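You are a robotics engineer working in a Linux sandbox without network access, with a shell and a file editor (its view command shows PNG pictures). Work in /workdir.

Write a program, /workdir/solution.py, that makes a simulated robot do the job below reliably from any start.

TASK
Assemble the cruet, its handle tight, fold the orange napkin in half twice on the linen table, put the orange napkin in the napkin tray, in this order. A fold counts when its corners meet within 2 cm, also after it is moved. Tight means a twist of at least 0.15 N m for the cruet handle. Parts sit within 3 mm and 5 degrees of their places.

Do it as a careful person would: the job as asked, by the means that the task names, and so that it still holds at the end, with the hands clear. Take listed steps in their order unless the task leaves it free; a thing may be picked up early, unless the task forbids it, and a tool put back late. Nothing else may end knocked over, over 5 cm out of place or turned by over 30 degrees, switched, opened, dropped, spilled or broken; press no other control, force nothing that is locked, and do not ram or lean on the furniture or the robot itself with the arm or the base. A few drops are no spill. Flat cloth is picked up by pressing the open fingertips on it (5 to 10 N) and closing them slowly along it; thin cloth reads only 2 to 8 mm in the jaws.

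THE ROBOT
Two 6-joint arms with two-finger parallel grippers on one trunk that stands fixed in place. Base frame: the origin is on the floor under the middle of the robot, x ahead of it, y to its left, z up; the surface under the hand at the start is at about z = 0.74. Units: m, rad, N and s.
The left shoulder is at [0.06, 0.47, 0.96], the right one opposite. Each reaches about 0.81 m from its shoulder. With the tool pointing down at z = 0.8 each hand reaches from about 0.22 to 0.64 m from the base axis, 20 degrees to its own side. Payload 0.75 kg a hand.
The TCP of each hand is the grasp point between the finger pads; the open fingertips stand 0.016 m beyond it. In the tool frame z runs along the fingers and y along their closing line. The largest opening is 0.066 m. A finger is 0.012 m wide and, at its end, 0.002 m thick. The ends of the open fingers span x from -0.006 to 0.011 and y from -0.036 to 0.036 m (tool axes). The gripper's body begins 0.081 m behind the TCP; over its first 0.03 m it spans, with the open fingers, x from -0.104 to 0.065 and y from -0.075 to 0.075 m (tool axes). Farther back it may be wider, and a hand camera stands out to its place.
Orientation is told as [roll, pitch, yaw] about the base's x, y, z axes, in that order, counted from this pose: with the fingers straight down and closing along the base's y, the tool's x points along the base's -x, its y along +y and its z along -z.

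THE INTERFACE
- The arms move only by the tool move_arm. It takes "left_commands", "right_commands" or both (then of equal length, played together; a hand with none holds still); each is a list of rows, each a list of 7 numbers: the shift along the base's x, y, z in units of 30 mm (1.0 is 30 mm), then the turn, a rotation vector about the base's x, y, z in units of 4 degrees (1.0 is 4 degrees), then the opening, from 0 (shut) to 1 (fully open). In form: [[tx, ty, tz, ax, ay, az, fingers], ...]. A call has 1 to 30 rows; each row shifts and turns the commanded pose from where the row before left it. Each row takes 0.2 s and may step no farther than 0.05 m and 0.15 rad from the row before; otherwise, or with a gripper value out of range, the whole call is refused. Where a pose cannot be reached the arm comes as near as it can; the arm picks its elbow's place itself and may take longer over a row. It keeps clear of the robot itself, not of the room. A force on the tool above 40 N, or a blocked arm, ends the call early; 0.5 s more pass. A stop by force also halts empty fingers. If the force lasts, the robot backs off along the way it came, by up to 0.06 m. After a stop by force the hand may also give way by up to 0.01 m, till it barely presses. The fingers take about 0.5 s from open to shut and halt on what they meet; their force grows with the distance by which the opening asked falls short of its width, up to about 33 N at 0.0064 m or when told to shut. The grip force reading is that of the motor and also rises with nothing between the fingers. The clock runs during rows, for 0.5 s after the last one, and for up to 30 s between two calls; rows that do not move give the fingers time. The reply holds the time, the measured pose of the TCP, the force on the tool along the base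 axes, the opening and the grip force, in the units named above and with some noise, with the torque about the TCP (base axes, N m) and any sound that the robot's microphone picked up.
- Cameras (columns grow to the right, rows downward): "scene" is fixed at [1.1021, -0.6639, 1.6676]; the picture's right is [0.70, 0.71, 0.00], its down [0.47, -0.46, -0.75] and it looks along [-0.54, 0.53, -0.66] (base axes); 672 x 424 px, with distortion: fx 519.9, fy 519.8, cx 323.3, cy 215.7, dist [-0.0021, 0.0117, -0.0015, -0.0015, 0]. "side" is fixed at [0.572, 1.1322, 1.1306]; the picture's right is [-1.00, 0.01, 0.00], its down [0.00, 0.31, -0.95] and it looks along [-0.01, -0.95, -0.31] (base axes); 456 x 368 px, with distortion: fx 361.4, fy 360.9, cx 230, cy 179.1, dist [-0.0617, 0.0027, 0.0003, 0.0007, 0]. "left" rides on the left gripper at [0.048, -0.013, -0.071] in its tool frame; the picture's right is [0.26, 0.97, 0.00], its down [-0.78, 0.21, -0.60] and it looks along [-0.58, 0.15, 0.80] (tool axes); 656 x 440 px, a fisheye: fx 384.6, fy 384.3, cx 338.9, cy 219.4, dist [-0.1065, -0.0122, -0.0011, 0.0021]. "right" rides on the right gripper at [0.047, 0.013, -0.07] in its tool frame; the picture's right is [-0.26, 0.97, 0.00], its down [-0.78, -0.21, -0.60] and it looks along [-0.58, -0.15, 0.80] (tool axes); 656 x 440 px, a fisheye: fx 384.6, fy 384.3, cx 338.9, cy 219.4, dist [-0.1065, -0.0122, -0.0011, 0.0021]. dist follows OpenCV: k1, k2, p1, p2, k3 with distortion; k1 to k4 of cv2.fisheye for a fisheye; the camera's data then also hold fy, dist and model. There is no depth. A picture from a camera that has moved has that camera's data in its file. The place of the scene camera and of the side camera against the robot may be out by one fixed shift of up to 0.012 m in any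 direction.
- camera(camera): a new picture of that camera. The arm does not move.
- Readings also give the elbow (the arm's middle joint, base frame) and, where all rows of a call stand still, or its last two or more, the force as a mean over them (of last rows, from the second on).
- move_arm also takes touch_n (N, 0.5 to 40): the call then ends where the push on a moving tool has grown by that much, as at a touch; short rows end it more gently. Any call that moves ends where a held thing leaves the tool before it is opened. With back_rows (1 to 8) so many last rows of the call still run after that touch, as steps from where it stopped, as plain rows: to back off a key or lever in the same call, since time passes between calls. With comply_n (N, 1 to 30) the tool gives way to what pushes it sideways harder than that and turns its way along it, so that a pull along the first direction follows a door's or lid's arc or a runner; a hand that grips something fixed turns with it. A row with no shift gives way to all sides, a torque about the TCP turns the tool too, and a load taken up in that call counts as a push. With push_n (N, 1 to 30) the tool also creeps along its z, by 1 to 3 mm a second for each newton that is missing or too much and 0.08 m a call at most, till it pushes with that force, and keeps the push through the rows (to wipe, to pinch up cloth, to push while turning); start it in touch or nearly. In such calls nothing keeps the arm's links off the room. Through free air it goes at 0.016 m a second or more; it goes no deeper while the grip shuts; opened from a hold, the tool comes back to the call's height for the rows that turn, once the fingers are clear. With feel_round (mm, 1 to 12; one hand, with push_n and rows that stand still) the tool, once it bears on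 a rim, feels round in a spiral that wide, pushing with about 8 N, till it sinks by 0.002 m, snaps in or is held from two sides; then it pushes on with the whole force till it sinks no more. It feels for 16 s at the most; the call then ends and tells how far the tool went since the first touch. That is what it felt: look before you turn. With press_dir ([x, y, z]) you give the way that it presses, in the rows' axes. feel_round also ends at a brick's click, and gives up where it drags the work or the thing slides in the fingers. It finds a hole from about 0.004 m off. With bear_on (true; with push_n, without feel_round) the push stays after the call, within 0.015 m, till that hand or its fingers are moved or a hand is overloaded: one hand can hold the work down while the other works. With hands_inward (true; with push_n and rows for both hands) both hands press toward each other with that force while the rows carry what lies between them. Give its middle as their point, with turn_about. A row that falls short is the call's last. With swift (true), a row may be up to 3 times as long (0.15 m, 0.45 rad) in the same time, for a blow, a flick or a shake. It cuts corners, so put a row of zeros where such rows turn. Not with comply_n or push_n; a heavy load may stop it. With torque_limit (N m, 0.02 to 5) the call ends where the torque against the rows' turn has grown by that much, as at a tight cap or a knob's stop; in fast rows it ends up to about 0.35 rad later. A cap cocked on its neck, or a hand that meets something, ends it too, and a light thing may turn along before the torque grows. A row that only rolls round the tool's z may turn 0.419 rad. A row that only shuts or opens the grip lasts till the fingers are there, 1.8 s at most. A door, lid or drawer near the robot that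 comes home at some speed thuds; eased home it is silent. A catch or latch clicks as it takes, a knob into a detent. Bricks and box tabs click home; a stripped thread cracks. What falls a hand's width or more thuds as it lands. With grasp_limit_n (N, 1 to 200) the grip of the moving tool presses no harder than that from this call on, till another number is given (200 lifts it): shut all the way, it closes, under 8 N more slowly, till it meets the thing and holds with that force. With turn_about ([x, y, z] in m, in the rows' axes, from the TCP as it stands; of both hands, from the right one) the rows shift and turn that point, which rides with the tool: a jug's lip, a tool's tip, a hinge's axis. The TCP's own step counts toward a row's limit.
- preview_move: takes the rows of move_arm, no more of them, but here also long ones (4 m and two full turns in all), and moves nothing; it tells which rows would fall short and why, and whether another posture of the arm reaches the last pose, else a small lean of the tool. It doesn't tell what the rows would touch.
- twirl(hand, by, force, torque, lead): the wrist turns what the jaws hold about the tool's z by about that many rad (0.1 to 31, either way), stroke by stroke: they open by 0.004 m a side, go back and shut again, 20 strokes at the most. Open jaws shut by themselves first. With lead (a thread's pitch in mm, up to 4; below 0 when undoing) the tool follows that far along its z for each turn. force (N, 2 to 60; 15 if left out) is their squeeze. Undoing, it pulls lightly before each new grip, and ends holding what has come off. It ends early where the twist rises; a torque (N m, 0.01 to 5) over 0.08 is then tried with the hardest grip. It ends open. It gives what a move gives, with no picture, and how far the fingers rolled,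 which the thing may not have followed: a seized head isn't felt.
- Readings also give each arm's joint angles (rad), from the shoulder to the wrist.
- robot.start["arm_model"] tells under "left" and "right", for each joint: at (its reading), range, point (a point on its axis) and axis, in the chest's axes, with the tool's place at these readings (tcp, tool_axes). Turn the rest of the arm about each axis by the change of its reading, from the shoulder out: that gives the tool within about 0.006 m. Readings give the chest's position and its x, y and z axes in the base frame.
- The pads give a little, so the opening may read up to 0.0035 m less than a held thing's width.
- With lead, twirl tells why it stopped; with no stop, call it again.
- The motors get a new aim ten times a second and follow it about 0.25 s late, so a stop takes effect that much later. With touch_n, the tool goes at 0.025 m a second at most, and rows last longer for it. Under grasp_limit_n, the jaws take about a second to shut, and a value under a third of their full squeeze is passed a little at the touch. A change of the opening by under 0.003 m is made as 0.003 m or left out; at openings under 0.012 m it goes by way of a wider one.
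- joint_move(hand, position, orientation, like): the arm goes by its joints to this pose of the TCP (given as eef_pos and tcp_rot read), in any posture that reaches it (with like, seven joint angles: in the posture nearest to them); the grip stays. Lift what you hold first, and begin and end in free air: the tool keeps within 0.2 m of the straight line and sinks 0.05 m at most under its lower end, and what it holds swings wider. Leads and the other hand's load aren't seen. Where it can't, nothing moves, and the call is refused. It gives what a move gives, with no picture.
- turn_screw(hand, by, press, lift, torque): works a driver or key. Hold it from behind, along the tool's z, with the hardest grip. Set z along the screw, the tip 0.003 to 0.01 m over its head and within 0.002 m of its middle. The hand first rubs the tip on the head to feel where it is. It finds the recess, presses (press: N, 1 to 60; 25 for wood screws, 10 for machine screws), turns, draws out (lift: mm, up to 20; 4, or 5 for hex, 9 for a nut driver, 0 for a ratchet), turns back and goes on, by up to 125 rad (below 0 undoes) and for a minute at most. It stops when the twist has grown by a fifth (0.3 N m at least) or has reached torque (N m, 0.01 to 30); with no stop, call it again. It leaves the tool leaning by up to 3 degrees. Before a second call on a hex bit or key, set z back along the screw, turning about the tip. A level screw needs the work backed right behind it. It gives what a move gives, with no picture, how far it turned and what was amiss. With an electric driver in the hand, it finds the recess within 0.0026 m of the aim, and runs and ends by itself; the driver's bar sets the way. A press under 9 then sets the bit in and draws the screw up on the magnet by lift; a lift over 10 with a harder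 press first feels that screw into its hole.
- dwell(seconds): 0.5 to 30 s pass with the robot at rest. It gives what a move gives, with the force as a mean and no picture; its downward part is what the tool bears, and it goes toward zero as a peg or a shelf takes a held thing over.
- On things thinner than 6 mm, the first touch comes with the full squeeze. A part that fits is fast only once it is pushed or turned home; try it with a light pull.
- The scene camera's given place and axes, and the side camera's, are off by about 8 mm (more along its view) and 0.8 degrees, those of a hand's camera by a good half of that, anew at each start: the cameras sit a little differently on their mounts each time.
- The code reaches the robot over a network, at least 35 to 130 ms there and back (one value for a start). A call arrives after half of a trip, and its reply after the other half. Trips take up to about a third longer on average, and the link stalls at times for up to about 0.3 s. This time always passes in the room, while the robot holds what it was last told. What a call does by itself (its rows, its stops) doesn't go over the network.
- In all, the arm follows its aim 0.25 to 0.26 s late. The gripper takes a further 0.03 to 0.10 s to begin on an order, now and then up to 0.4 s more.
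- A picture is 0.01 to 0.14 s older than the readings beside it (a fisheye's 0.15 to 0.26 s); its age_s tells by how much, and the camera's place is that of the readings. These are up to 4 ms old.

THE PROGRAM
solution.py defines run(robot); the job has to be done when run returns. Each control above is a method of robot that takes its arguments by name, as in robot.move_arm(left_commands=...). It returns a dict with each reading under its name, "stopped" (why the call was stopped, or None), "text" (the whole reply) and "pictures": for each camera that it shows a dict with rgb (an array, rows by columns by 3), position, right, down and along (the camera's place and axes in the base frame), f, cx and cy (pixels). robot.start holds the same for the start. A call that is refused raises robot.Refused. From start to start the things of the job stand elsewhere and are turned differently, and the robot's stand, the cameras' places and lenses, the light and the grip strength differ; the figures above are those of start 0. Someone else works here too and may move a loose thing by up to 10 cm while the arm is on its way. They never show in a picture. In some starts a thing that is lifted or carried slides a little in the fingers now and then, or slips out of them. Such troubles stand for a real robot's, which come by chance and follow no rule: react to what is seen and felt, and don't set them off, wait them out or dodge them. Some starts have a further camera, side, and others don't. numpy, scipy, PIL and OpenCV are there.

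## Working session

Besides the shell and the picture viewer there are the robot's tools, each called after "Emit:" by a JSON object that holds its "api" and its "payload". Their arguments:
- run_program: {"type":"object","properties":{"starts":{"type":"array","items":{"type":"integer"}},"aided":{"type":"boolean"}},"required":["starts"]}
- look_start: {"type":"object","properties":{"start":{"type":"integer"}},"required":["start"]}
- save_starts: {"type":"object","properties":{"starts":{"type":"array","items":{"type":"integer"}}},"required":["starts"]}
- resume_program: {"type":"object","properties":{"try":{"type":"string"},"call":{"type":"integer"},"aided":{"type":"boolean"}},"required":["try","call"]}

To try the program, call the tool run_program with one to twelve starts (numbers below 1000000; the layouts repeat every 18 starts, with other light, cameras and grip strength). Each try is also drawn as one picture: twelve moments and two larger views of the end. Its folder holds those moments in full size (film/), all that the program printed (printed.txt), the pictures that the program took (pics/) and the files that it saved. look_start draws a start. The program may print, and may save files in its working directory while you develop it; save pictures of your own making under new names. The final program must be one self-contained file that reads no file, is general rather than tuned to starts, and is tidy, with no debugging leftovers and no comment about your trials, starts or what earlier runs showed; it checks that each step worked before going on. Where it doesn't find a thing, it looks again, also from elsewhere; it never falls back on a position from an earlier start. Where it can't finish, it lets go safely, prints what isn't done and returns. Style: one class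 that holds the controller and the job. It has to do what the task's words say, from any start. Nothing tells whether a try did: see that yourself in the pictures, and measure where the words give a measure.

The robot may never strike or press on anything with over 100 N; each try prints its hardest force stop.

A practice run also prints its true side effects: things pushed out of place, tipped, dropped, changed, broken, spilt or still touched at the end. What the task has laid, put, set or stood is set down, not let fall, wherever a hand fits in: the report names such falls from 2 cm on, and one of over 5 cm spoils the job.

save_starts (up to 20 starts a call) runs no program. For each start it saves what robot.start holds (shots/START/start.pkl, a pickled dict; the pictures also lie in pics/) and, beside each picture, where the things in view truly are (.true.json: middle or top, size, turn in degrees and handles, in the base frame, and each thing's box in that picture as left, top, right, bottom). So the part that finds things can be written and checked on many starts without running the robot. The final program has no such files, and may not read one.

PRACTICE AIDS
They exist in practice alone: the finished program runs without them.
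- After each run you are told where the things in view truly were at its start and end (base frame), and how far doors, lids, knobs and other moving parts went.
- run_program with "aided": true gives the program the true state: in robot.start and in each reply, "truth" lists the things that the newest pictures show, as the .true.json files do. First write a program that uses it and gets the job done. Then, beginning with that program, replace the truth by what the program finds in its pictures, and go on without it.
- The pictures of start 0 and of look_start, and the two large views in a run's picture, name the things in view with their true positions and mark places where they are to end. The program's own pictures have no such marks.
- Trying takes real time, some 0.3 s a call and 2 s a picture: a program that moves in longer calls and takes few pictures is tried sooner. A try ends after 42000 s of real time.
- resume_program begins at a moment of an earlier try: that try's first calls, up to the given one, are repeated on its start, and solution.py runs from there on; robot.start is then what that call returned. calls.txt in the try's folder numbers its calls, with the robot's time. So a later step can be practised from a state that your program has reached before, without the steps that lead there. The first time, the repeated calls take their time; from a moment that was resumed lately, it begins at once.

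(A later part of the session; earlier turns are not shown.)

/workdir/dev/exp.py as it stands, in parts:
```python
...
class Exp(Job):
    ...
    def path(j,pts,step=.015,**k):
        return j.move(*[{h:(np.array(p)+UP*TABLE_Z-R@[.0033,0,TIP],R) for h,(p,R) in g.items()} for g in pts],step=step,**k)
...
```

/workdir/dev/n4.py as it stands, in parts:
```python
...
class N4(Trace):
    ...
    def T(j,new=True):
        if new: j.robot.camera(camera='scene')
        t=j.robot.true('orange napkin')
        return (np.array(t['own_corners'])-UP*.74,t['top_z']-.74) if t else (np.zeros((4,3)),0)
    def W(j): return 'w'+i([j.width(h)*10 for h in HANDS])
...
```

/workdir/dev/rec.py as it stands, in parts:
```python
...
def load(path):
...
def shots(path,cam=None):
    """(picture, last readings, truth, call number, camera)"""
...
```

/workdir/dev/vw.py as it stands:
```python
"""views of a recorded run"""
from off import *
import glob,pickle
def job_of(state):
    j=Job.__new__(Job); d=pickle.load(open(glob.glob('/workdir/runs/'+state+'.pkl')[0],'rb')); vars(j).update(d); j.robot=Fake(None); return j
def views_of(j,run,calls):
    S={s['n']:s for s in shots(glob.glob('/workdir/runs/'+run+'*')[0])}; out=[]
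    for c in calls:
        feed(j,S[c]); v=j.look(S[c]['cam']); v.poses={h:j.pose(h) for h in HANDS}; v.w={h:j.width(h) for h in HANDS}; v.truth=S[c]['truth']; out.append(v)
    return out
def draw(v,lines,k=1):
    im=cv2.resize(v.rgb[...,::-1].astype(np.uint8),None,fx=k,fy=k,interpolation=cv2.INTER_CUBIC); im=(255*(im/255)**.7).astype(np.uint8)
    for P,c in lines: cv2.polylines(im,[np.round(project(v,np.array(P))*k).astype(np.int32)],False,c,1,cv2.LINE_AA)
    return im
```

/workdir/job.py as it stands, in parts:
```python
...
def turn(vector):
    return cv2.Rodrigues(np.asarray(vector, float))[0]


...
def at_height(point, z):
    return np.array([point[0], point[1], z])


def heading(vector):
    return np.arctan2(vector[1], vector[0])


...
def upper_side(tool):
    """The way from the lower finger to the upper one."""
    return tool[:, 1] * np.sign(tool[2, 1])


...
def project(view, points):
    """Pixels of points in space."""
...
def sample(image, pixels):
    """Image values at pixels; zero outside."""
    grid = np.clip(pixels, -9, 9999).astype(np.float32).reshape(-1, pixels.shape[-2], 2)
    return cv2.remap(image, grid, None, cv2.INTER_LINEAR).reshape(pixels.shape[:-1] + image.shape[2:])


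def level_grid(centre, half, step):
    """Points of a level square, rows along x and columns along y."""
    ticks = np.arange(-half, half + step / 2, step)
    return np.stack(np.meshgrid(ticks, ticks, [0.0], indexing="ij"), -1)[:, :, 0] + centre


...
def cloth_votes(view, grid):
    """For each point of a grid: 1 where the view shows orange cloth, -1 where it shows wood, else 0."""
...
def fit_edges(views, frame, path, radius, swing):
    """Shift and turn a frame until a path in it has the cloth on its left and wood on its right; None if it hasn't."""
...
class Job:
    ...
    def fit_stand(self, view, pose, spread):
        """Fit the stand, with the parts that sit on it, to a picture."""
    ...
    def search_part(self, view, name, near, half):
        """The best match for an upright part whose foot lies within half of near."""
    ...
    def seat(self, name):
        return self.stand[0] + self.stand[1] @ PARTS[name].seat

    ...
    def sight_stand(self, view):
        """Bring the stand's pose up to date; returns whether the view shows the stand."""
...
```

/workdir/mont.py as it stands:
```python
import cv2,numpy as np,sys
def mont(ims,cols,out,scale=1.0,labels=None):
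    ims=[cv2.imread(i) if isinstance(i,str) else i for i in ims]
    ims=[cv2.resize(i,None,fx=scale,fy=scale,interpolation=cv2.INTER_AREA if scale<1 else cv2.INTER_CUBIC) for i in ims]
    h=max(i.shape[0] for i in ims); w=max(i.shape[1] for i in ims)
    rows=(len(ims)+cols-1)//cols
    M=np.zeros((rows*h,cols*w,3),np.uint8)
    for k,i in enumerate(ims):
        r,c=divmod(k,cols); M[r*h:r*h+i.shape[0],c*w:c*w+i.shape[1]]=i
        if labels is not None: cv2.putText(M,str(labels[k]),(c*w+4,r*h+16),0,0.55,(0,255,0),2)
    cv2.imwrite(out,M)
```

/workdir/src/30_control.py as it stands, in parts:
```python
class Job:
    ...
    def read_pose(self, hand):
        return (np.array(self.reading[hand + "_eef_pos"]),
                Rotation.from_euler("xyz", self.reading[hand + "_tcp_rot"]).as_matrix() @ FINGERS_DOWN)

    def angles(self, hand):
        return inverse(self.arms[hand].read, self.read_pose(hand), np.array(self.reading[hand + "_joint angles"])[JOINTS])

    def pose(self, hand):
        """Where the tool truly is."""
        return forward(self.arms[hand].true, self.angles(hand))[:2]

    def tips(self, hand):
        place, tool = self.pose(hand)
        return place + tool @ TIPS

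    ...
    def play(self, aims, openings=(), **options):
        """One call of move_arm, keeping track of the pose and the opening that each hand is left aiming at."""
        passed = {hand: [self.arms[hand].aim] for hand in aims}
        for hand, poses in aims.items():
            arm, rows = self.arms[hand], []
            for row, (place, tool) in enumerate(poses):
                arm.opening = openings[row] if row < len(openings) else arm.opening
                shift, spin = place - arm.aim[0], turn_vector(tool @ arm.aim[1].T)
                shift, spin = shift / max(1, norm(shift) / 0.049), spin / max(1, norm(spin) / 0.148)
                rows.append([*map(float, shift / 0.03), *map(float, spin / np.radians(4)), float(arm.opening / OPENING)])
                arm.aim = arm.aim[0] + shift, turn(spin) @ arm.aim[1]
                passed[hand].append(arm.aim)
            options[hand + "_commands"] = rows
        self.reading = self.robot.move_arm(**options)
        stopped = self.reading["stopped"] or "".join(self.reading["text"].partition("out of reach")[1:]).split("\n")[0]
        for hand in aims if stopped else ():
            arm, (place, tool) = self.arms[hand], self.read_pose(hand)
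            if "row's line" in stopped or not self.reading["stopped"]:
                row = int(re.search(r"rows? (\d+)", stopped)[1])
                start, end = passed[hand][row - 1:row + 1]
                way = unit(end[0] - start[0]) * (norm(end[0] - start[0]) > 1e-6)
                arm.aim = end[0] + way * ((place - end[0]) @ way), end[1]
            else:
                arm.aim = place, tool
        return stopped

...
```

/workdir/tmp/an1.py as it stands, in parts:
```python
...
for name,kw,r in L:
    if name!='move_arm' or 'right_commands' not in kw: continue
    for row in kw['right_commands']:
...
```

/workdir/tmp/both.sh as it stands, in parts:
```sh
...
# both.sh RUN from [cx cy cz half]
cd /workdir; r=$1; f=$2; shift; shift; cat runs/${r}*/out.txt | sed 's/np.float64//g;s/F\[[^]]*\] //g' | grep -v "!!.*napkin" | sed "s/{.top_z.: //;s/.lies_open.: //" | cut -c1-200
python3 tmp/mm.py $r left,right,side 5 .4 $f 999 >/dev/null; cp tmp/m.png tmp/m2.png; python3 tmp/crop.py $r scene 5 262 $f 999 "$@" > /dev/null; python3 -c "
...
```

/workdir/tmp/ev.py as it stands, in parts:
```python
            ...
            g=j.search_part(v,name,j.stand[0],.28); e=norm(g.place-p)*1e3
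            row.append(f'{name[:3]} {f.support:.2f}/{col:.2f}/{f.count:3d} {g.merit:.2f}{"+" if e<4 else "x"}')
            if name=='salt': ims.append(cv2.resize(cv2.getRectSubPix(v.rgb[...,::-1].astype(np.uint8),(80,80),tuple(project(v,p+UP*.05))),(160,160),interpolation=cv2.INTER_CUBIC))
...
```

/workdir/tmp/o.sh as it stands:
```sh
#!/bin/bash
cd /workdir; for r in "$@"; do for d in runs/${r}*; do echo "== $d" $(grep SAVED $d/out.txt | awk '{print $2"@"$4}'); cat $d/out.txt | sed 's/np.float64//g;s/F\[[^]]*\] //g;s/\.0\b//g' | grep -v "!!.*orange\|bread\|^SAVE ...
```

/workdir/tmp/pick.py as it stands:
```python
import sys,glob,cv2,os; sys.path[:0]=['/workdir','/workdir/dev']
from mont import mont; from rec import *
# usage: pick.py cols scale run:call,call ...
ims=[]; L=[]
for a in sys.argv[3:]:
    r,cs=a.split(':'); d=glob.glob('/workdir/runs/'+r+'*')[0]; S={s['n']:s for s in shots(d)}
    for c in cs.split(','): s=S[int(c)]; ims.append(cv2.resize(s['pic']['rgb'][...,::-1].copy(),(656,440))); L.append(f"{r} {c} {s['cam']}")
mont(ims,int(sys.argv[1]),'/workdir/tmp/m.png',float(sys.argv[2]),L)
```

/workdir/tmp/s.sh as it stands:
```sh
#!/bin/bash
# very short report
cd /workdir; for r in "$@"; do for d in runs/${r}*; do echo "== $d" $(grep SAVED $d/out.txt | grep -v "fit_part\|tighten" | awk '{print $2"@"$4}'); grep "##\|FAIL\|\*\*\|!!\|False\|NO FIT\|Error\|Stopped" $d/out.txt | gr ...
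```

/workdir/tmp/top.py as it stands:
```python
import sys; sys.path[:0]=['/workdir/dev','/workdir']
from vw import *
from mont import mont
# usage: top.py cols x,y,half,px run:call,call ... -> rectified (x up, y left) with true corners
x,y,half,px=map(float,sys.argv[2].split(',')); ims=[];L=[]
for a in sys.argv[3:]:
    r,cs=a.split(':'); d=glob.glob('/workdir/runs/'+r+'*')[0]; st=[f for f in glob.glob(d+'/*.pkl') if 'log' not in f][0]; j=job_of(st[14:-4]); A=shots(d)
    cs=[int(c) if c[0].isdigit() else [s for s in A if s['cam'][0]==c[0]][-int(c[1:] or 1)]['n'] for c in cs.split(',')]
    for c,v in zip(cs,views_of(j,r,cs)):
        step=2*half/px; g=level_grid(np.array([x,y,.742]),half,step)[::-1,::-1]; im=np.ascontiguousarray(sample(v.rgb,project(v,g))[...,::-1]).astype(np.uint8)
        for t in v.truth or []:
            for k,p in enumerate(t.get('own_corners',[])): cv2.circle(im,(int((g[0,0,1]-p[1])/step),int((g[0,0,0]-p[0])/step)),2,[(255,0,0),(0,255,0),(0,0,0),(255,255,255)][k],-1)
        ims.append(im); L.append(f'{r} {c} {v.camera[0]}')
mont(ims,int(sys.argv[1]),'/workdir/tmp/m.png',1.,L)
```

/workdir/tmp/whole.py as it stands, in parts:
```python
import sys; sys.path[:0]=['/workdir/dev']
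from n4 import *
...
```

```bash
cd /workdir && tmp/s.sh 142
```

```text
== runs/142_start19 cruet@219 take@244 two@272 hang@280 fold1@293 pair@324 held2@337 fold2@353 held4@391
  !! [168] cruet handle (487 -323 845) -> (489 -322 833) -104 tilt 0
[284] NO FIT [[147,175,213],[133,-180,210],[12,-187,1],[9,165,1]]
[293] ## fold1 0-3[-12,-7] 1-2[-1,-2] z [2,1,1,1] gap 14 top 15
[353] ## fold2 span 0.116 3-2[-2,-13] 0-2[2,-16] 1-2[-1,-1] z [1,1,1,2] gap 16 top 17
[391] ## held4 3-2[-9,-3] 0-2[-2,-6] 1-2[-2,-1] z [3,1,1,4] gap 10 top 40
[399] ## tray 3-2[-8,-2] 0-2[0,-1] 1-2[0,1] z [8,7,6,9] gap 9 top 21
== runs/142_start21 cruet@232 take@258 two@287 hang@296 fold1@309 pair@341 held2@354 fold2@372 held4@409
  !! [196] cruet handle (485 -325 844) -> (488 -322 832) -78 tilt 0
[309] ## fold1 0-3[-6,-5] 1-2[-1,-1] z [1,1,1,1] gap 8 top 5
[372] ## fold2 span 0.121 3-2[-1,6] 0-2[2,5] 1-2[0,-1] z [2,2,1,3] gap 7 top 17
[409] ## held4 3-2[-4,9] 0-2[1,9] 1-2[0,0] z [3,2,1,4] gap 10 top 35
[417] ## tray 3-2[-5,8] 0-2[2,10] 1-2[1,2] z [8,6,6,9] gap 10 top 25
== runs/142_start23 cruet@223 take@249 two@278 hang@286 fold1@299 pair@330 held2@343 fold2@360 held4@398
[299] ## fold1 0-3[-12,-8] 1-2[1,-7] z [1,1,1,1] gap 14 top 15
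[360] ## fold2 span 0.117 3-2[0,-3] 0-2[1,0] 1-2[2,0] z [3,2,1,3] gap 4 top 15
[398] ## held4 3-2[-4,6] 0-2[0,6] 1-2[2,0] z [3,2,1,4] gap 9 top 41
[406] ## tray 3-2[-4,5] 0-2[1,8] 1-2[2,2] z [8,6,6,9] gap 8 top 21
== runs/142_start27 cruet@227 take@253 cruet@263 take@291 two@321 hang@326 fold1@339
[261] FAIL set_down the napkin is not in the fingers
[330] NO FIT [[147,194,202],[136,-158,209],[7,-174,1],[0,168,1]]
[339] ## fold1 0-3[-7,12] 1-2[-18,7] z [1,3,1,1] gap 20 top 19
  ** [371] OOR: row 4 (row 4: the arm would meet the robot's body; short by 0. right OOR: row 4 (row 4: the arm would meet the rob
  ** [382] OOR: row 5 (row 5: the arm would meet the robot's body; short by 0. right OOR: row 5 (row 5: the arm would meet the rob
[384] FAIL set_down a corner of the napkin could not be gripped
  ** [385] OOR: row 6 (row 6: the arm would meet the robot's body; short by 0. right OOR: row 6 (row 6: the arm would meet the rob
  ** [408] OOR: row 8 (row 8: the arm would meet the robot's body; short by 0. right OOR: row 8 (row 8: the arm would meet the rob
  ** [416] OOR: row 2 (row 2: the arm would meet the robot's body; short by 0. right OOR: row 2 (row 2: the arm would meet the rob
  ** [427] OOR: row 3 (row 3: the arm would meet the robot's body; short by 0. right OOR: row 3 (row 3: the arm would meet the rob
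[429] FAIL set_down a corner of the napkin could not be gripped
  ** [454] OOR: row 7 (row 7: the arm would meet the robot's body; short by 0. right OOR: row 7 (row 7: the arm would meet the rob
  ** [460] OOR: row 2 (row 2: the arm would meet the robot's body; short by 0. right OOR: row 2 (row 2: the arm would meet the rob
  ** [465] OOR: row 8 (row 8: the arm would meet the robot's body; short by 0. right OOR: row 8 (row 8: the arm would meet the rob
  ** [471] OOR: row 4 (row 4: the arm would meet the robot's body; short by 0. right OOR: row 4 (row 4: the arm would meet the rob
[473] FAIL set_down a corner of the napkin could not be gripped
  ** [474] OOR: row 5 (row 5: the arm would meet the other arm; short by 0.008 left OOR: row 5 (row 5: the arm would meet the othe
  ** [497] OOR: row 7 (row 7: the arm would meet the robot's body; short by 0. right OOR: row 7 (row 7: the arm would meet the rob
  ** [498] OOR: row 2 (row 2: the arm would meet the robot's body; short by 0. right OOR: row 2 (row 2: the arm would meet the rob
  ** [500] OOR: row 6 (row 6: the arm would meet the robot's body; short by 0. right OOR: row 6 (row 6: the arm would meet the rob
  ** [502] OOR: row 3 (row 3: the arm would meet the robot's body; short by 0. right OOR: row 3 (row 3: the arm would meet the rob
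  ** [504] OOR: row 3 (row 3: the arm would meet the robot's body; short by 0. right OOR: row 3 (row 3: the arm would meet the rob
  ** [507] OOR: row 7 (row 7: the arm would meet the robot's body; short by 0. right OOR: row 7 (row 7: the arm would meet the rob
  ** [512] OOR: row 10 (row 10: the arm would meet the robot's body; short by  right OOR: row 10 (row 10: the arm would meet the r
  ** [516] OOR: row 7 (row 7: the arm would meet the robot's body; short by 0. right OOR: row 7 (row 7: the arm would meet the rob
Stopped because a corner of the napkin could not be gripped. Not done: its second fold, putting it in the napkin tray.
[518] FAIL set_down a corner of the napkin could not be gripped
  ** [519] stopped in row 5 (left hand): the force on the tool passed its limit at 40 N (the readings are from after the  left OOR
== runs/142_start30 cruet@228 take@255 two@285 hang@294 fold1@307 pair@341 held2@356 fold2@375 held4@413
  ** [112] stopped in row 6 (right hand): the held thing left the tool; the commanded pose is now the measured one
[111-113] insert mustard -> False (-66.8 -39 87.8)
[116-117] sits mustard -> False seen(-109.3 -45.2 -10.8) true(-109.7 -44.7 -12) tilt0
  !! [181] pepper pot (521 -292 792) -> (514 -302 788) -115 tilt 1
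  !! [181] cruet stand (489 -324 783) -> (481 -335 784) -90 tilt 1
  !! [191] oregano pot (455 -292 790) -> (449 -302 787) -106 tilt 0
  !! [193] salt pot (521 -359 792) -> (516 -369 787) -151 tilt 0
  !! [194] mustard pot (454 -359 791) -> (448 -369 787) -61 tilt 0
  !! [195] cruet column (488 -325 784) -> (478 -339 785) -93 tilt 1
  !! [195] cruet handle (487 -325 836) -> (479 -339 834) -72 tilt 1
  !! [208] oregano pot (449 -302 787) -> (442 -312 789) -105 tilt 1
  !! [209] pepper pot (514 -302 788) -> (506 -311 787) -114 tilt 0
  !! [210] mustard pot (448 -369 787) -> (450 -381 787) -57 tilt 0
  !! [219] cruet stand (481 -335 784) -> (482 -347 783) -87 tilt 0
  !! [223] salt pot (516 -369 787) -> (516 -381 787) -151 tilt 0
[307] ## fold1 0-3[-19,-10] 1-2[-5,-6] z [1,1,1,1] gap 21 top 15
[375] ## fold2 span 0.136 3-2[5,29] 0-2[8,4] 1-2[6,-4] z [3,1,1,4] gap 34 top 19
[413] ## held4 3-2[2,31] 0-2[8,9] 1-2[5,-4] z [3,1,1,4] gap 35 top 36
[421] ## tray 3-2[5,31] 0-2[8,12] 1-2[5,1] z [9,6,6,9] gap 32 top 28
== runs/142_start34 cruet@224 take@253 two@282 hang@291 fold1@304 pair@338 held2@353 fold2@371 held4@408
  !! [187] cruet handle (490 -324 844) -> (491 -322 832) -78 tilt 0
[304] ## fold1 0-3[-7,-6] 1-2[0,-1] z [1,1,1,1] gap 9 top 6
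[371] ## fold2 span 0.125 3-2[2,5] 0-2[5,5] 1-2[-1,1] z [3,2,1,4] gap 7 top 17
[408] ## held4 3-2[-1,9] 0-2[3,6] 1-2[-1,1] z [3,2,1,4] gap 10 top 33
[416] ## tray 3-2[-3,8] 0-2[3,7] 1-2[-1,2] z [8,7,6,9] gap 9 top 21
```

```bash
cd /workdir; for s in 27 30 19 21; do echo == $s; sed -n '/SAVED cruet/,$p' runs/142_start$s/out.txt | awk '/## fold1/{n=1} n{n++} n<9' | sed 's/np.float64//g;s/\.0\b//g' | grep -v '!!\|SAVED\|drop\|\*\*' | cut -c1-135 | { [ $s -gt 25 ] && cat || grep "span\|fit\|##\|FIT\|found" | tail -7 | head -5; }; done
```

```text
== 27
[233] found [[320,130],[340,-222],[688,-202],[670,142]] size [369,355] yaw 0.04 fill 0.95 err [6,2,3,6]
[238] unmoved 0.086 0.88
[253] found [[348,146],[360,-204],[690,-202],[694,150]] size [358,374] yaw 0 fill 0.91 err [9,4,1,2]
[256] unmoved 0.005 0.99
[260] shut w[0,152] l 
[261] FAIL set_down the napkin is not in the fingers
[269] found [[342,138],[360,-208],[694,-200],[692,150]] size [360,357] yaw 0.02 fill 0.96 err [9,3,1,3]
[274] unmoved 0.081 0.89
[291] found [[342,140],[362,-210],[700,-196],[692,154]] size [360,364] yaw 0.02 fill 0.94 err [9,3,2,2]
[294] unmoved 0.004 1.00
[299] shut w[19,152] l 
[303] fit 1.08 moved [-6,-2] -75 true 1[0,0]
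[308] margin 23 moved 6 tip [26,24,6] 1[12,-1,24]
[309] shut w[19,15] r 1[16,4,-30]
[316] fit 1.20 moved [2,12] 25 true 0[-3,2]
[319] margin 19 moved 0 tip [25,-23,8] 0[11,28,6]
[320] shut w[19,15] l 0[39,-16,-24]
span 300 w[19,15] l 0[39,-1,-28] r 1[8,1,-29]
[330] NO FIT [[147,194,202],[136,-158,209],[7,-174,1],[0,168,1]]
[334] fit 0.43 moved [-6,1] -30 true 3[1,-8] 2[19,2]
[339] ## fold1 0-3[-7,12] 1-2[-18,7] z [1,3,1,1] gap 20 top 19
[345] found [[396,122],[308,-2],[596,-214],[698,-102]] size [389,181] yaw -0.61 fill 0.86 err [4,13]
[351] found [[396,122],[306,0],[598,-214],[698,-102]] size [389,181] yaw -0.62 fill 0.86 err [6,13]
[353] fit 0.97 moved [-3,5] 0 true
[356] unmoved 0.013 0.99
[360] shut w[78,400] l 
== 30
[234] found [[322,186],[308,-168],[658,-182],[672,162]] size [367,357] yaw -0.05 fill 0.95 err [1,1,2,2]
[239] unmoved 0.019 0.93
[255] found [[354,176],[348,-174],[694,-186],[676,168]] size [356,359] yaw -0.02 fill 0.95 err [2,7,1,2]
[258] unmoved 0.009 0.99
[263] shut w[18,152] l 
[267] fit 1.13 moved [-5,-5] -75 true 1[2,1]
[272] margin 23 moved 6 tip [24,26,6] 1[13,0,23]
[273] shut w[18,16] r 1[18,2,-28]
[280] fit 1.07 moved [-14,-8] 50 true 0[2,-1]
[283] margin 29 moved 0 tip [25,-24,5] 0[14,7,22]
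[284] shut w[16,16] l 0[19,-1,-30]
span 319 w[16,12] l 0[12,-1,-32] r 1[19,4,-30]
[298] fit 0.32 moved [2,-30] -8 true 3[0,23] 2[2,24]
[302] fit 0.43 moved [-1,18] -127 true 3[2,-1] 2[1,0]
[307] ## fold1 0-3[-19,-10] 1-2[-5,-6] z [1,1,1,1] gap 21 top 15
[313] found [[446,130],[336,-6],[596,-236],[724,-120]] size [386,197] yaw -0.74 fill 0.89 err [6,7]
[319] found [[446,130],[336,-6],[594,-236],[722,-120]] size [384,198] yaw -0.74 fill 0.88 err [6,5]
[321] fit 1.09 moved [-5,3] 50 true
[324] unmoved 0.035 0.96
[329] shut w[56,398] l 
== 19
span 318 w[15,15] l 0[12,-3,-30] r 1[18,4,-33]
[284] NO FIT [[147,175,213],[133,-180,210],[12,-187,1],[9,165,1]]
[288] fit 0.35 moved [11,-7] 0 true 3[-1,-5] 2[1,-3]
[293] ## fold1 0-3[-12,-7] 1-2[-1,-2] z [2,1,1,1] gap 14 top 15
[299] found [[410,124],[318,-18],[610,-214],[706,-68]] size [368,193] yaw -0.6 fill 0.92 err [1,5]
== 21
span 322 w[18,15] l 0[10,3,-33] r 1[14,-1,-29]
[300] fit 0.41 moved [6,-14] 30 true 3[5,6] 2[5,6]
[304] fit 0.51 moved [0,3] -37 true 3[5,2] 2[7,2]
[309] ## fold1 0-3[-6,-5] 1-2[-1,-1] z [1,1,1,1] gap 8 top 5
[315] found [[416,130],[320,-14],[606,-216],[706,-78]] size [367,181] yaw -0.62 fill 0.96 err [7,4]
```

```bash
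cd /workdir && python3 tmp/pick.py 4 .5 142_start27:236,251,256,316,319 142_start30:296,297,298 142_start19:282,283,284,288
```

```text
(no output)
```

View /workdir/tmp/m.png

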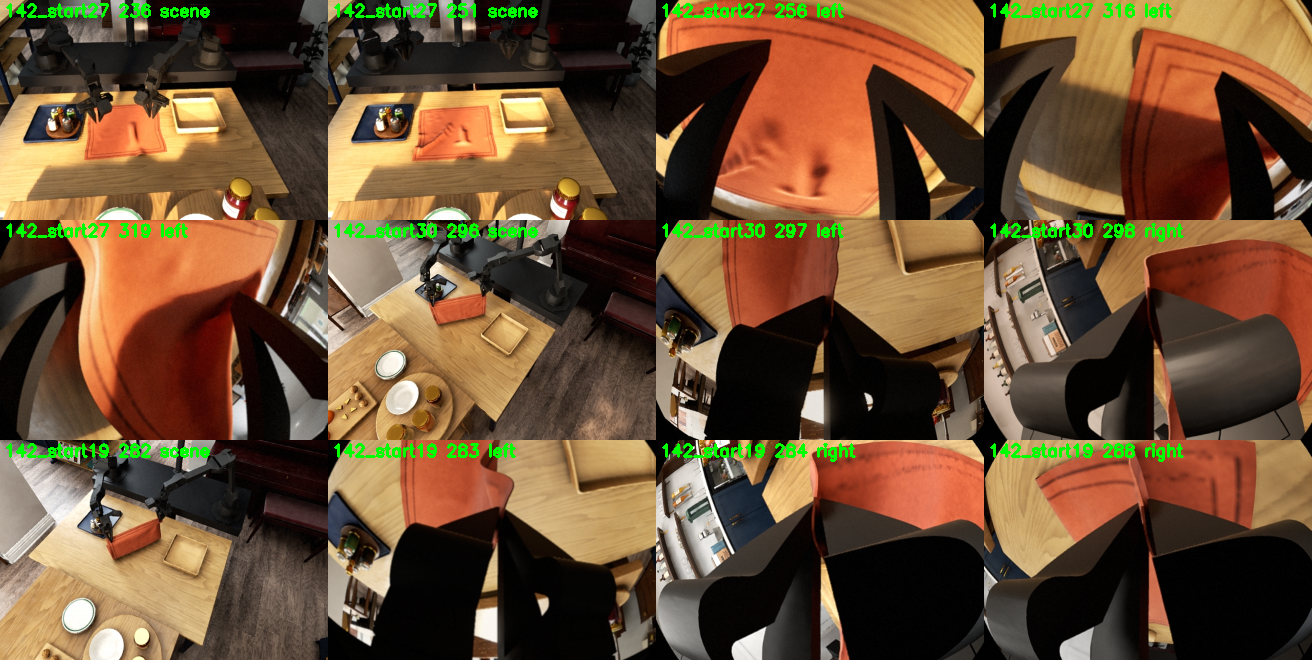

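```bash
cd /workdir && cat > tmp/h1.py <<'E'
import sys,re; sys.path[:0]=['/workdir/dev','/workdir']
from vw import *
def i(v): return str(np.round(np.array(v)*1e3).astype(int).tolist()).replace(', ',',')
def rel(f,p): return (p-at_height(f.origin,0))@turn(UP*f.yaw)
out=[]
for d in sorted(sum([glob.glob('runs/'+r+'*') for r in sys.argv[1:]],[])):
    t=open(d+'/out.txt').read()
    if 'SAVED hang' not in t: continue
    t=t.split('SAVED hang')[1]; ns=[int(x) for x in re.findall(r'\[(\d+)\] (?:fit|NO FIT)',t)[:2]]; j=job_of(d[5:]+'/hang')
    try: V=views_of(j,d[5:],[n+k for n in ns for k in(-2,-1,0)])
    except Exception as e: print(d,e); continue
    C=[next(np.array(x['own_corners']) for v in V[k:k+3] for x in v.truth if 'own_corners' in x) for k in(0,3)]
    for v in V: v.image=None; v.rgb=v.rgb.astype(np.uint8); v.free=v.free.astype(np.uint8)
    out.append((d,V,C)); print(d[5:],*[i(rel(FOLDED_HEM,c)[[3,2],:2]) for c in C],re.search(r'fold1 (.*) z.*(top.*)',t).expand(r'\1 \2'),re.search(r'(moved \S+ \S+|NO FIT)',t)[1])
pickle.dump(out,open('tmp/hems.pkl','wb'))
E
python3 tmp/h1.py 111 122_start2 123 124 125 142
```

```text
111_start0 [[2,161],[15,-191]] [[6,161],[12,-192]] 0-3[-4,-4] 1-2[3,0] top 9 moved [10,-13] 45
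111_start3 [[5,173],[17,-179]] [[5,173],[17,-178]] 0-3[-5,-6] 1-2[1,-1] top 6 moved [6,-3] 30
111_start8 [[-2,167],[13,-185]] [[2,166],[11,-186]] 0-3[-4,-6] 1-2[0,-2] top 5 moved [11,-10] 30
111_start9 [[17,188],[-2,-166]] [[19,187],[-4,-165]] 0-3[-5,-5] 1-2[1,1] top 6 moved [8,7] -60
122_start2 [[-7,167],[6,-185]] [[-5,167],[5,-186]] 0-3[-7,-10] 1-2[7,-6] top 11 moved [4,-6] 22
123_start12 [[-1,163],[6,-189]] [[4,163],[3,-191]] 0-3[-9,-7] 1-2[5,-3] top 13 moved [2,-13] 15
124_start11 [[-1,170],[4,-183]] [[4,169],[-2,-184]] 0-3[-9,-9] 1-2[7,-7] top 11 moved [-1,-12] 15
125_start15 [[-11,161],[1,-191]] [[-7,161],[-1,-192]] 0-3[-5,-6] 1-2[6,-4] top 12 moved [-2,-15] 37
142_start19 [[9,165],[12,-187]] [[9,165],[12,-187]] 0-3[-12,-7] 1-2[-1,-2] top 15 NO FIT
142_start21 [[6,169],[16,-185]] [[12,168],[12,-186]] 0-3[-6,-5] 1-2[-1,-1] top 5 moved [6,-14] 30
142_start23 [[3,173],[-2,-181]] [[7,172],[-5,-181]] 0-3[-12,-8] 1-2[1,-7] top 15 moved [0,-7] -15
142_start27 [[0,168],[7,-174]] [[0,170],[7,-174]] 0-3[-7,12] 1-2[-18,7] top 19 NO FIT
142_start30 [[4,170],[3,-184]] [[27,162],[-21,-188]] 0-3[-19,-10] 1-2[-5,-6] top 15 moved [2,-30] -8
142_start34 [[1,169],[0,-183]] [[6,169],[-4,-185]] 0-3[-7,-6] 1-2[0,-1] top 6 moved [-2,-10] 0
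```

```bash
cd /workdir && cat > tmp/h2.py <<'E'
import sys,re; sys.path[:0]=['/workdir/dev','/workdir']
from vw import *
from mont import mont
def i(v): return str(np.round(np.array(v)*1e3).astype(int).tolist()).replace(', ',',')
def rel(f,p): return (p-at_height(f.origin,0))@turn(UP*f.yaw)
ims=[];L=[]
for d,V,C in pickle.load(open('tmp/hems.pkl','rb')):
    for v in V: v.rgb=np.float32(v.rgb); v.free=np.float32(v.free)
    hem=Record(origin=off(FOLDED_HEM,.003,-.008),yaw=FOLDED_HEM.yaw+.015); o=[]
    f=fit_edges(V[:3],hem,[(0,HALF-.02),(0,.02-HALF)],.03,.08); o.append(f and f'{f.merit:.2f}'+i(rel(f,C[0])[[3,2],0]))
    for v,h,k in zip(V[4:],HANDS,(3,2)):
        s=SIDE[h]; c=Record(origin=off(hem,0,s*HALF),yaw=hem.yaw)
        f=fit_edges([v],c,[(.03,0),(0,0),(0,-.04*s)][::s],.035,.2); o.append(f and f'{f.merit:.2f}'+i(rel(f,C[1])[k,:2]))
        if '142' in d:
            g=level_grid(np.zeros(3),.06,.0006)[::-1,::-1]@turn(UP*hem.yaw).T+c.origin; im=np.ascontiguousarray(sample(v.rgb,project(v,g))[...,::-1]).astype(np.uint8); q=rel(c,C[1])[k]; cv2.circle(im,(int(100-q[1]/.0006),int(100-q[0]/.0006)),2,(255,0,0),-1); ims.append(im); L.append(d[-2:]+h[0])
    print(d[5:],*o)
mont(ims,6,'tmp/m.png',1.,L)
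E
python3 tmp/h2.py
```

```text
111_start0 0.73[0,-2] 1.37[2,-2] 1.32[-1,-4]
111_start3 0.54[5,6] 1.37[4,0] 1.04[2,0]
111_start8 0.34[-6,-5] 1.31[-6,-2] 0.90[-4,1]
111_start9 0.47[0,1] 1.28[0,1] 1.23[-2,3]
122_start2 0.61[-7,-2] 1.33[-5,-1] 1.34[-4,-1]
123_start12 0.60[0,0] 1.38[0,1] 0.99[0,3]
124_start11 0.54[3,1] 0.85[2,5] 1.03[3,2]
125_start15 0.84[-1,-3] 1.37[0,-1] 1.30[-3,1]
142_start19 0.33[-2,1] 1.28[-1,-3] 0.82[1,0]
142_start21 0.58[6,4] 1.39[6,3] 1.09[4,6]
142_start23 0.41[0,0] 0.80[1,5] 1.27[0,4]
142_start27 None 0.43[-1,-3] 1.40[16,3]
142_start30 0.45[1,1] 0.78[1,9] 0.59[-12,1]
142_start34 0.46[1,3] 1.25[3,3] 1.38[0,2]
```

View /workdir/tmp/m.png

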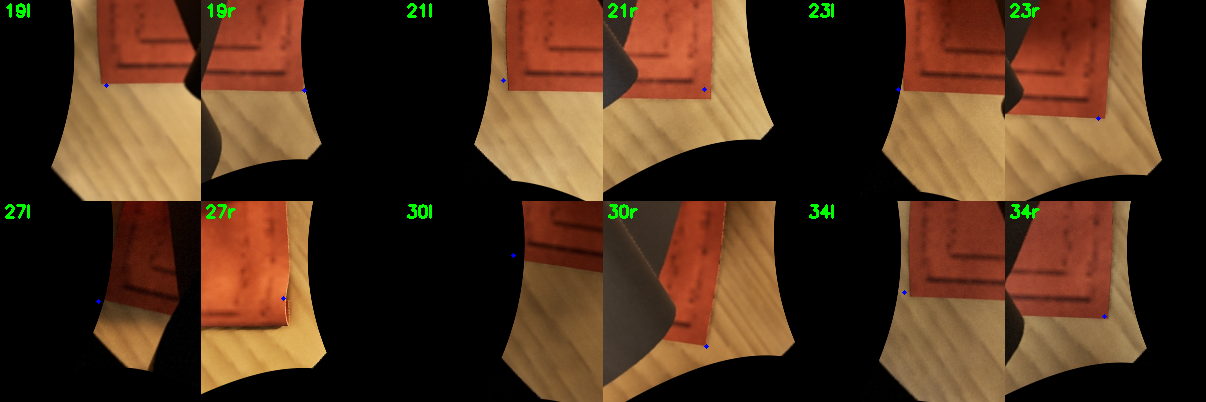

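```bash
cd /workdir && cat > tmp/lg.py <<'E'
import sys,re; sys.path[:0]=['/workdir/dev','/workdir']
from vw import *
def i(v): return str(np.round(np.array(v)*1e3).astype(int).tolist()).replace(', ',',')
# usage: lg.py run lo hi hands
r,lo,hi,H=sys.argv[1],int(sys.argv[2]),int(sys.argv[3]),sys.argv[4]; d=glob.glob('runs/'+r+'*')[0]; j=job_of([f for f in glob.glob(d+'/*.pkl') if 'log' not in f][0][5:-4])
for name,kw,q in load(d):
    if name=='move_arm' and lo<=q['n']<=hi:
        j.reading=q; print(q['n'],*[f"{h[0]}{len(kw[h+'_commands'])} {i(j.tips(h)-UP*.74)} F{i(np.array(q[h+'_wrist_force'])/1e3)} w{q[h+'_grip_width']*1e3:.1f}"+(f" T{q[h+'_wrist_torque'][2]} q6 {j.angles(h)[5]:.2f}" if 'T' in H else '') for h in HANDS if h[0] in H and h+'_commands' in kw],(q['stopped'] or '')[11:50])
E
python3 tmp/lg.py 142_start27 239 260 lr | grep -v "^2[0-9][0-9] .6 "; python3 tmp/lg.py 142_start27 276 285 lr| grep -v "^2[0-9][0-9] .6 "; python3 tmp/lg.py 142_start30 240 249 lr| grep -v "^2[0-9][0-9] .6 "; python3 tmp/top.py 4 .52,-.03,.23,330 142_start27:231,251,267,289
```

```text
239 l4 [532,86,20] F[-18,16,2] w15.2 r4 [545,-154,19] F[2,1,4] w15.2 
242 l5 [533,86,2] F[-16,13,6] w15.2 
244 r5 [545,-155,1] F[-8,-6,9] w15.2 
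245 r2 [545,-155,1] F[-12,-8,10] w15.2 
246 l21 [560,105,3] F[-12,6,4] w15.2 r21 [566,-132,2] F[-9,-8,5] w15.2 
247 l8 [562,104,87] F[1,-1,-5] w15.2 r8 [567,-131,86] F[3,0,-6] w15.2 
248 l10 [300,241,228] F[7,-6,1] w15.2 r10 [299,-241,228] F[8,7,1] w15.2 
254 l14 [365,-28,70] F[-12,19,1] w44.0 
257 l4 [365,-30,15] F[0,-3,2] w44.0 
259 l5 [366,-31,2] F[-11,18,6] w44.4 
260 l12 [364,-30,4] F[8,-12,-4] w0.0 
277 l5 [557,94,3] F[-4,3,4] w15.2 
282 r5 [568,-142,1] F[-3,-3,6] w15.2 
283 r2 [569,-142,1] F[4,2,5] w15.2 
284 l21 [563,111,3] F[21,-16,-5] w15.2 r21 [567,-135,2] F[-17,-12,5] w14.8 
285 l8 [565,112,88] F[-3,1,-5] w15.2 r8 [566,-136,85] F[3,1,-7] w15.2 
240 l4 [530,121,20] F[-17,12,3] w14.8 r4 [518,-119,19] F[2,4,2] w15.2 
243 l5 [530,120,1] F[-11,8,5] w14.8 
244 l2 [531,119,0] F[-14,12,7] w14.8 
246 r5 [522,-119,1] F[-6,-4,4] w15.2 
247 r2 [522,-118,1] F[-9,-8,4] w15.2 
248 l21 [563,108,1] F[-17,11,6] w14.8 r21 [561,-126,2] F[21,16,-4] w15.2 
249 l8 [566,108,90] F[18,-14,-2] w14.8 r8 [562,-126,86] F[-1,0,-6] w15.2 
```

View /workdir/tmp/m.png

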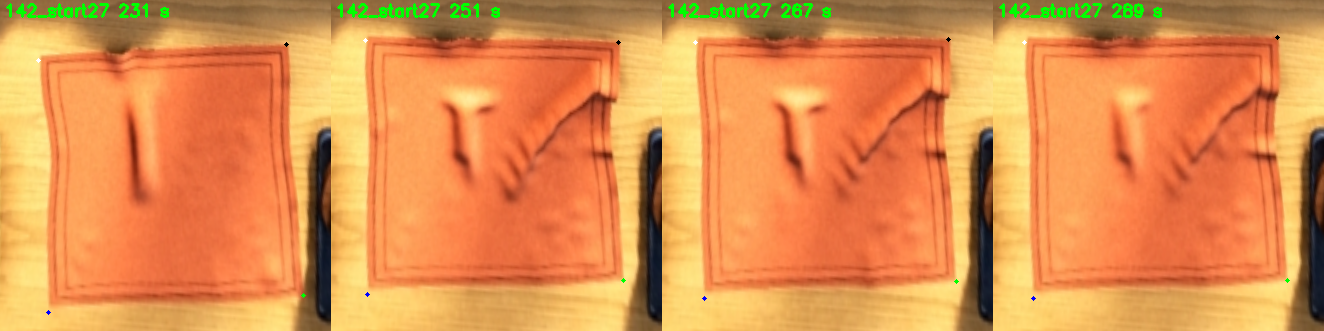

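```bash
cd /workdir && cat > tmp/m1.py <<'E'
import sys,re; sys.path[:0]=['/workdir/dev','/workdir']
from vw import *
from mont import mont
ims=[];L=[]
for a in sys.argv[1:]:
    r,c=a.split(':'); j=job_of(r+'*/take'); v=views_of(j,r,[int(c)])[0]; h=v.camera; p,R=v.poses[h]; tip=p+R@TIPS-(v.w[h]/2+.002)*upper_side(R); yaw=heading(R[:,2])+SIDE[h]*.3
    line=np.array([[off(Record(origin=tip,yaw=yaw),.01,SIDE[h]*o,.007) for o in np.arange(0,.07,.002)]]); vt=cloth_votes(v,line)[0]; im=draw(v,[])
    for q,x in zip(project(v,line)[0],vt): cv2.circle(im,tuple(int(t) for t in q),2,[(128,128,128),(0,255,0),(255,0,0)][int(x)],-1)
    print(r,''.join('0+-'[int(x)] for x in vt),v.focal,v.centre,v.rgb.shape); ims.append(cv2.resize(im,(656,440))); L.append(a)
mont(ims,3,'tmp/m.png',.6,L)
E
python3 tmp/m1.py 142_start27:319 142_start30:283 142_start27:308; grep -h "margin" runs/142*/out.txt runs/12[345]*/out.txt | grep " [01]\[" | grep -v " 3\[" | awk '{print $3,$5,$8}' | tr '\n' '|'; echo; sed -n '/fit_part handle/,/tighten ->/p' runs/142_start30/out.txt | grep -v "!!" | cut -c1-60 | awk '{printf "%s %s | ",$1,$NF}'; python3 tmp/lg.py 142_start30 170 225 rT | grep -v "^... r[1346] " | cut -c1-75
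```

```text
142_start27 ++++++++++0000000000000000000000000 [ 384.6  384.3] [ 338.9  219.4] (440, 656, 3)
142_start30 +++++++++++++++-----000000000000000 [ 384.6  384.3] [ 338.9  219.4] (440, 656, 3)
142_start27 ++++++++++++--------000000000000000 [ 384.6  384.3] [ 338.9  219.4] (440, 656, 3)
24 0 1[12,-5,19]|24 0 0[11,5,24]|28 0 1[10,-2,18]|22 0 0[12,7,26]|24 6 1[9,1,23]|28 0 0[9,11,21]|23 6 1[12,-1,24]|19 0 0[11,28,6]|23 6 1[13,0,23]|29 0 0[14,7,22]|27 0 1[9,-4,20]|27 0 0[9,13,21]|24 7 1[11,-2,23]|22 0 0[10,1,25]|23 6 1[11,3,24]|27 0 0[13,10,21]|24 7 1[11,-2,23]|23 -10 0[14,1,19]|
[135-155] None | SAVED 155 | [156-156] -0.070 | [169-169] -0.090 | [184-184] -0.120 | [198-198] -0.180 | [211-211] -0.070 | ** b | [221-221] 0.490 | [222-222] 0.460 | [223-223] 0.440 | [155-226] [([ | 179 r30 [481,-329,80] F[-1,0,6] w22.4 T0.17 q6 0.72 
180 r15 [485,-327,79] F[-5,-1,4] w22.4 T0.15 q6 2.19 
183 r30 [486,-330,83] F[-4,-1,-2] w37.4 T-0.08 q6 -2.07 
193 r30 [479,-334,79] F[-6,-2,6] w22.0 T0.18 q6 0.72 
194 r15 [483,-332,79] F[-5,-1,4] w22.0 T0.14 q6 2.18 
197 r30 [482,-336,83] F[-8,-1,-2] w37.2 T-0.13 q6 -2.07 
206 r30 [476,-338,80] F[2,2,5] w22.4 T0.11 q6 0.70 
207 r15 [480,-337,79] F[-7,-3,3] w22.8 T0.18 q6 2.17 
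210 r30 [479,-341,82] F[-6,-1,-2] w36.8 T-0.13 q6 -2.07 
219 r30 [479,-347,80] F[-4,-1,0] w23.2 T-0.37 q6 0.12 row 25 (right hand): 
220 r2 [480,-347,80] F[7,2,4] w23.2 T-0.01 q6 0.11 
221 r2 [480,-347,80] F[3,0,2] w23.2 T0.49 q6 0.13 
222 r2 [480,-346,80] F[3,1,2] w23.2 T0.46 q6 0.16 
223 r2 [480,-347,80] F[2,0,2] w23.2 T0.44 q6 0.20 
```

View /workdir/tmp/m.png

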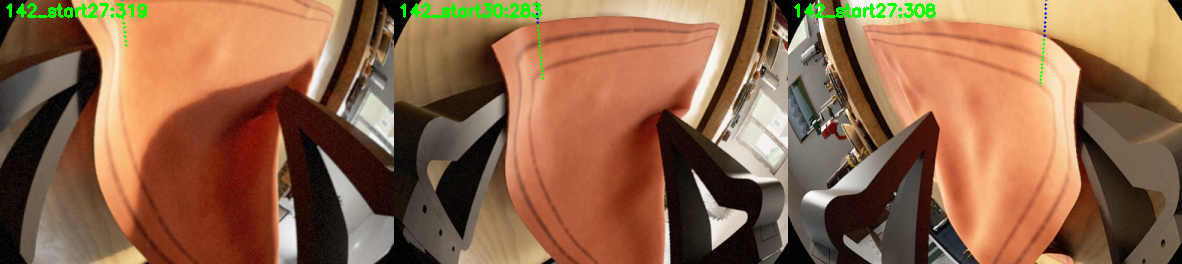

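```bash
cd /workdir && cat > tmp/t1.py <<'E'
import sys,re; sys.path[:0]=['/workdir/dev','/workdir']
from vw import *
def i(v): return str(np.round(np.array(v)*1e3,1).tolist()).replace(', ',',')
for r in sys.argv[1:]:
    d=glob.glob('runs/'+r+'*')[0]; j=job_of(r+'*/tighten*'); n0=j.n; n1=job_of(r+'*/take').n-26; print(r)
    N=[s['n'] for s in shots(d) if n0<s['n']<n1 and s['cam']=='right'][:5]
    for n,v in zip(N,views_of(j,r,N)):
        T={t['name']:np.array(t['centre']) for t in v.truth if 'centre' in t}; f=j.fit_stand(v,j.stand,STANDING); ok=j.sight_stand(v); h=j.search_part(v,'handle',j.seat('handle'),.01); c=T['cruet handle']
        print(n,'true',i(c[:2]),'tcp',i((v.poses['right'][0]-c)[:2]),'stand',i((j.stand[0]-c)[:2]),ok,f'{f.support:.2f}',f.count,'handle',i((h.place-c)[:2]),f'{h.merit:.2f}')
E
python3 tmp/t1.py 142_start30 142_start23 142_start27
```

```text
142_start30
157 true [487.0,-326.0] tcp [2.9,3.9] stand [0.3,0.9] True 0.68 800 handle [0.3,2.2] 0.68
170 true [484.0,-330.0] tcp [2.1,5.7] stand [-0.5,0.0] True 0.26 598 handle [-0.5,0.1] 0.91
185 true [482.0,-335.0] tcp [1.5,7.1] stand [-0.4,0.7] True 0.30 596 handle [-0.4,1.0] 0.89
199 true [478.0,-340.0] tcp [1.9,6.6] stand [0.4,0.6] True 0.28 601 handle [0.4,0.8] 0.94
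212 true [482.0,-346.0] tcp [-3.8,8.5] stand [-0.1,0.8] True 0.31 607 handle [-0.1,0.8] 0.94
142_start23
149 true [487.0,-323.0] tcp [-1.5,-1.8] stand [-0.3,-1.7] True 0.69 782 handle [-0.3,-1.4] 0.75
163 true [486.0,-322.0] tcp [-1.1,-3.7] stand [0.8,-2.0] True 0.66 646 handle [0.5,-2.0] 0.85
178 true [486.0,-322.0] tcp [-0.2,-2.4] stand [0.0,-1.7] True 0.65 629 handle [0.1,-1.8] 0.85
191 true [485.0,-322.0] tcp [-0.3,-2.8] stand [0.8,-1.6] True 0.63 651 handle [0.7,-1.7] 0.84
204 true [485.0,-321.0] tcp [-0.7,-3.5] stand [-0.1,-2.1] True 0.66 638 handle [-0.0,-2.2] 0.89
142_start27
157 true [485.0,-322.0] tcp [0.6,-1.5] stand [-0.4,-1.2] True 0.73 767 handle [-0.1,-0.8] 0.72
174 true [484.0,-322.0] tcp [1.2,-2.8] stand [-0.1,-1.2] True 0.68 635 handle [0.1,-1.3] 0.87
187 true [484.0,-321.0] tcp [1.7,-2.7] stand [-0.2,-1.5] True 0.68 629 handle [-0.1,-1.5] 0.87
200 true [483.0,-321.0] tcp [-0.3,-3.0] stand [-0.1,-1.3] True 0.67 666 handle [-0.1,-1.3] 0.90
212 true [483.0,-321.0] tcp [0.4,-2.8] stand [-0.6,-1.1] True 0.70 662 handle [-0.6,-0.9] 0.88
```

```bash
cd /workdir && cat > tmp/b1.py <<'E'
import sys,re; sys.path[:0]=['/workdir/dev','/workdir']
from vw import *
def i(v): return str(np.round(np.array(v)*1e3).astype(int).tolist()).replace(', ',',')
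for r in sys.argv[1:]:
    d=glob.glob('runs/'+r+'*')[0]; j=job_of([f for f in glob.glob(d+'/*.pkl') if 'log' not in f][0][5:-4]); k=0
    for name,kw,q in load(d):
        if name=='move_arm' and 'right_commands' in kw:
            j.reading=q; p,R=j.read_pose('right'); hit="robot's body" in q['text']; X=[(p+R@x)[0] for x in ([0,0,-.185],[-.104,0,-.11],[0,.075,-.11],[0,-.075,-.11])]
            if (hit or min(X)<.21) and k<7: k+=1; print(r[-2:],q['n'],'HIT' if hit else '',i(j.tips('right')),'read-true',i(p-j.pose('right')[0]),'x',i(X),'yaw',round(heading(R[:,2]),2),'wz',i((p-.185*R[:,2])[1:]),re.findall(r'short by (\S+)',q['text'])[:1])
E
python3 tmp/b1.py 142_start27 141 142_start21 142_start34
```

```text
27 365  [346,51,764] read-true [-10,4,0] x [201,250,196,307] yaw 0.27 wz [20,908] []
27 366  [359,-6,766] read-true [-8,4,0] x [211,266,209,317] yaw -0.06 wz [9,910] []
27 368  [352,-15,767] read-true [-8,4,0] x [203,258,202,309] yaw -0.05 wz [-1,910] []
27 370  [347,-2,768] read-true [-11,2,-1] x [219,201,219,305] yaw 0.6 wz [-76,911] []
27 371 HIT [342,-7,759] read-true [-11,2,-1] x [212,195,214,298] yaw 0.6 wz [-81,902] ['0.004']
27 373  [342,-6,843] read-true [-10,3,0] x [213,195,215,299] yaw 0.61 wz [-82,985] []
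27 374  [292,-30,802] read-true [-6,3,0] x [261,322,207,336] yaw -0.46 wz [-11,1001] []
41 322 HIT [347,-8,751] read-true [-10,13,0] x [216,201,218,303] yaw 0.6 wz [-73,891] ['0.005']
41 324  [341,-11,764] read-true [-9,12,1] x [221,198,219,304] yaw 0.59 wz [-69,916] []
41 339  [302,-56,833] read-true [-5,9,0] x [240,274,190,333] yaw 0.89 wz [-116,1013] []
41 340  [304,-61,833] read-true [-5,9,0] x [240,274,191,333] yaw 0.87 wz [-120,1013] []
41 341  [302,-63,833] read-true [-4,9,0] x [238,273,189,332] yaw 0.87 wz [-122,1013] []
41 342  [300,-65,835] read-true [-5,9,0] x [237,271,188,330] yaw 0.88 wz [-125,1014] []
41 343  [299,-65,836] read-true [-5,9,0] x [236,270,187,329] yaw 0.89 wz [-127,1015] []
21 20  [181,-279,884] read-true [2,-2,0] x [186,259,132,240] yaw 2.75 wz [-279,1084] []
21 355  [301,-57,830] read-true [9,-5,-2] x [260,303,208,349] yaw 0.92 wz [-125,1012] []
21 356  [300,-61,829] read-true [9,-5,-2] x [258,301,207,348] yaw 0.9 wz [-128,1012] []
21 357  [299,-63,830] read-true [9,-5,-2] x [258,301,206,347] yaw 0.91 wz [-131,1012] []
21 358  [298,-64,832] read-true [9,-5,-2] x [257,300,205,346] yaw 0.91 wz [-133,1014] []
21 359  [298,-66,834] read-true [9,-5,-2] x [255,298,204,345] yaw 0.91 wz [-135,1015] []
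21 360  [265,-56,912] read-true [5,-1,1] x [285,316,209,349] yaw 1.74 wz [-140,1095] []
34 267  [354,-41,761] read-true [-9,20,5] x [217,247,208,321] yaw 0.51 wz [-89,905] []
34 337  [348,-6,750] read-true [-9,20,6] x [206,208,211,300] yaw 0.46 wz [-48,892] []
34 339  [343,-3,764] read-true [-8,18,5] x [216,200,217,302] yaw 0.53 wz [-50,917] []
34 354  [302,-57,831] read-true [-6,11,0] x [238,269,189,332] yaw 0.87 wz [-113,1012] []
34 355  [301,-60,830] read-true [-6,11,0] x [238,269,188,331] yaw 0.88 wz [-116,1012] []
34 356  [300,-63,831] read-true [-6,11,0] x [237,268,187,330] yaw 0.87 wz [-119,1012] []
34 357  [299,-65,832] read-true [-6,11,0] x [236,266,186,329] yaw 0.88 wz [-122,1013] []
```

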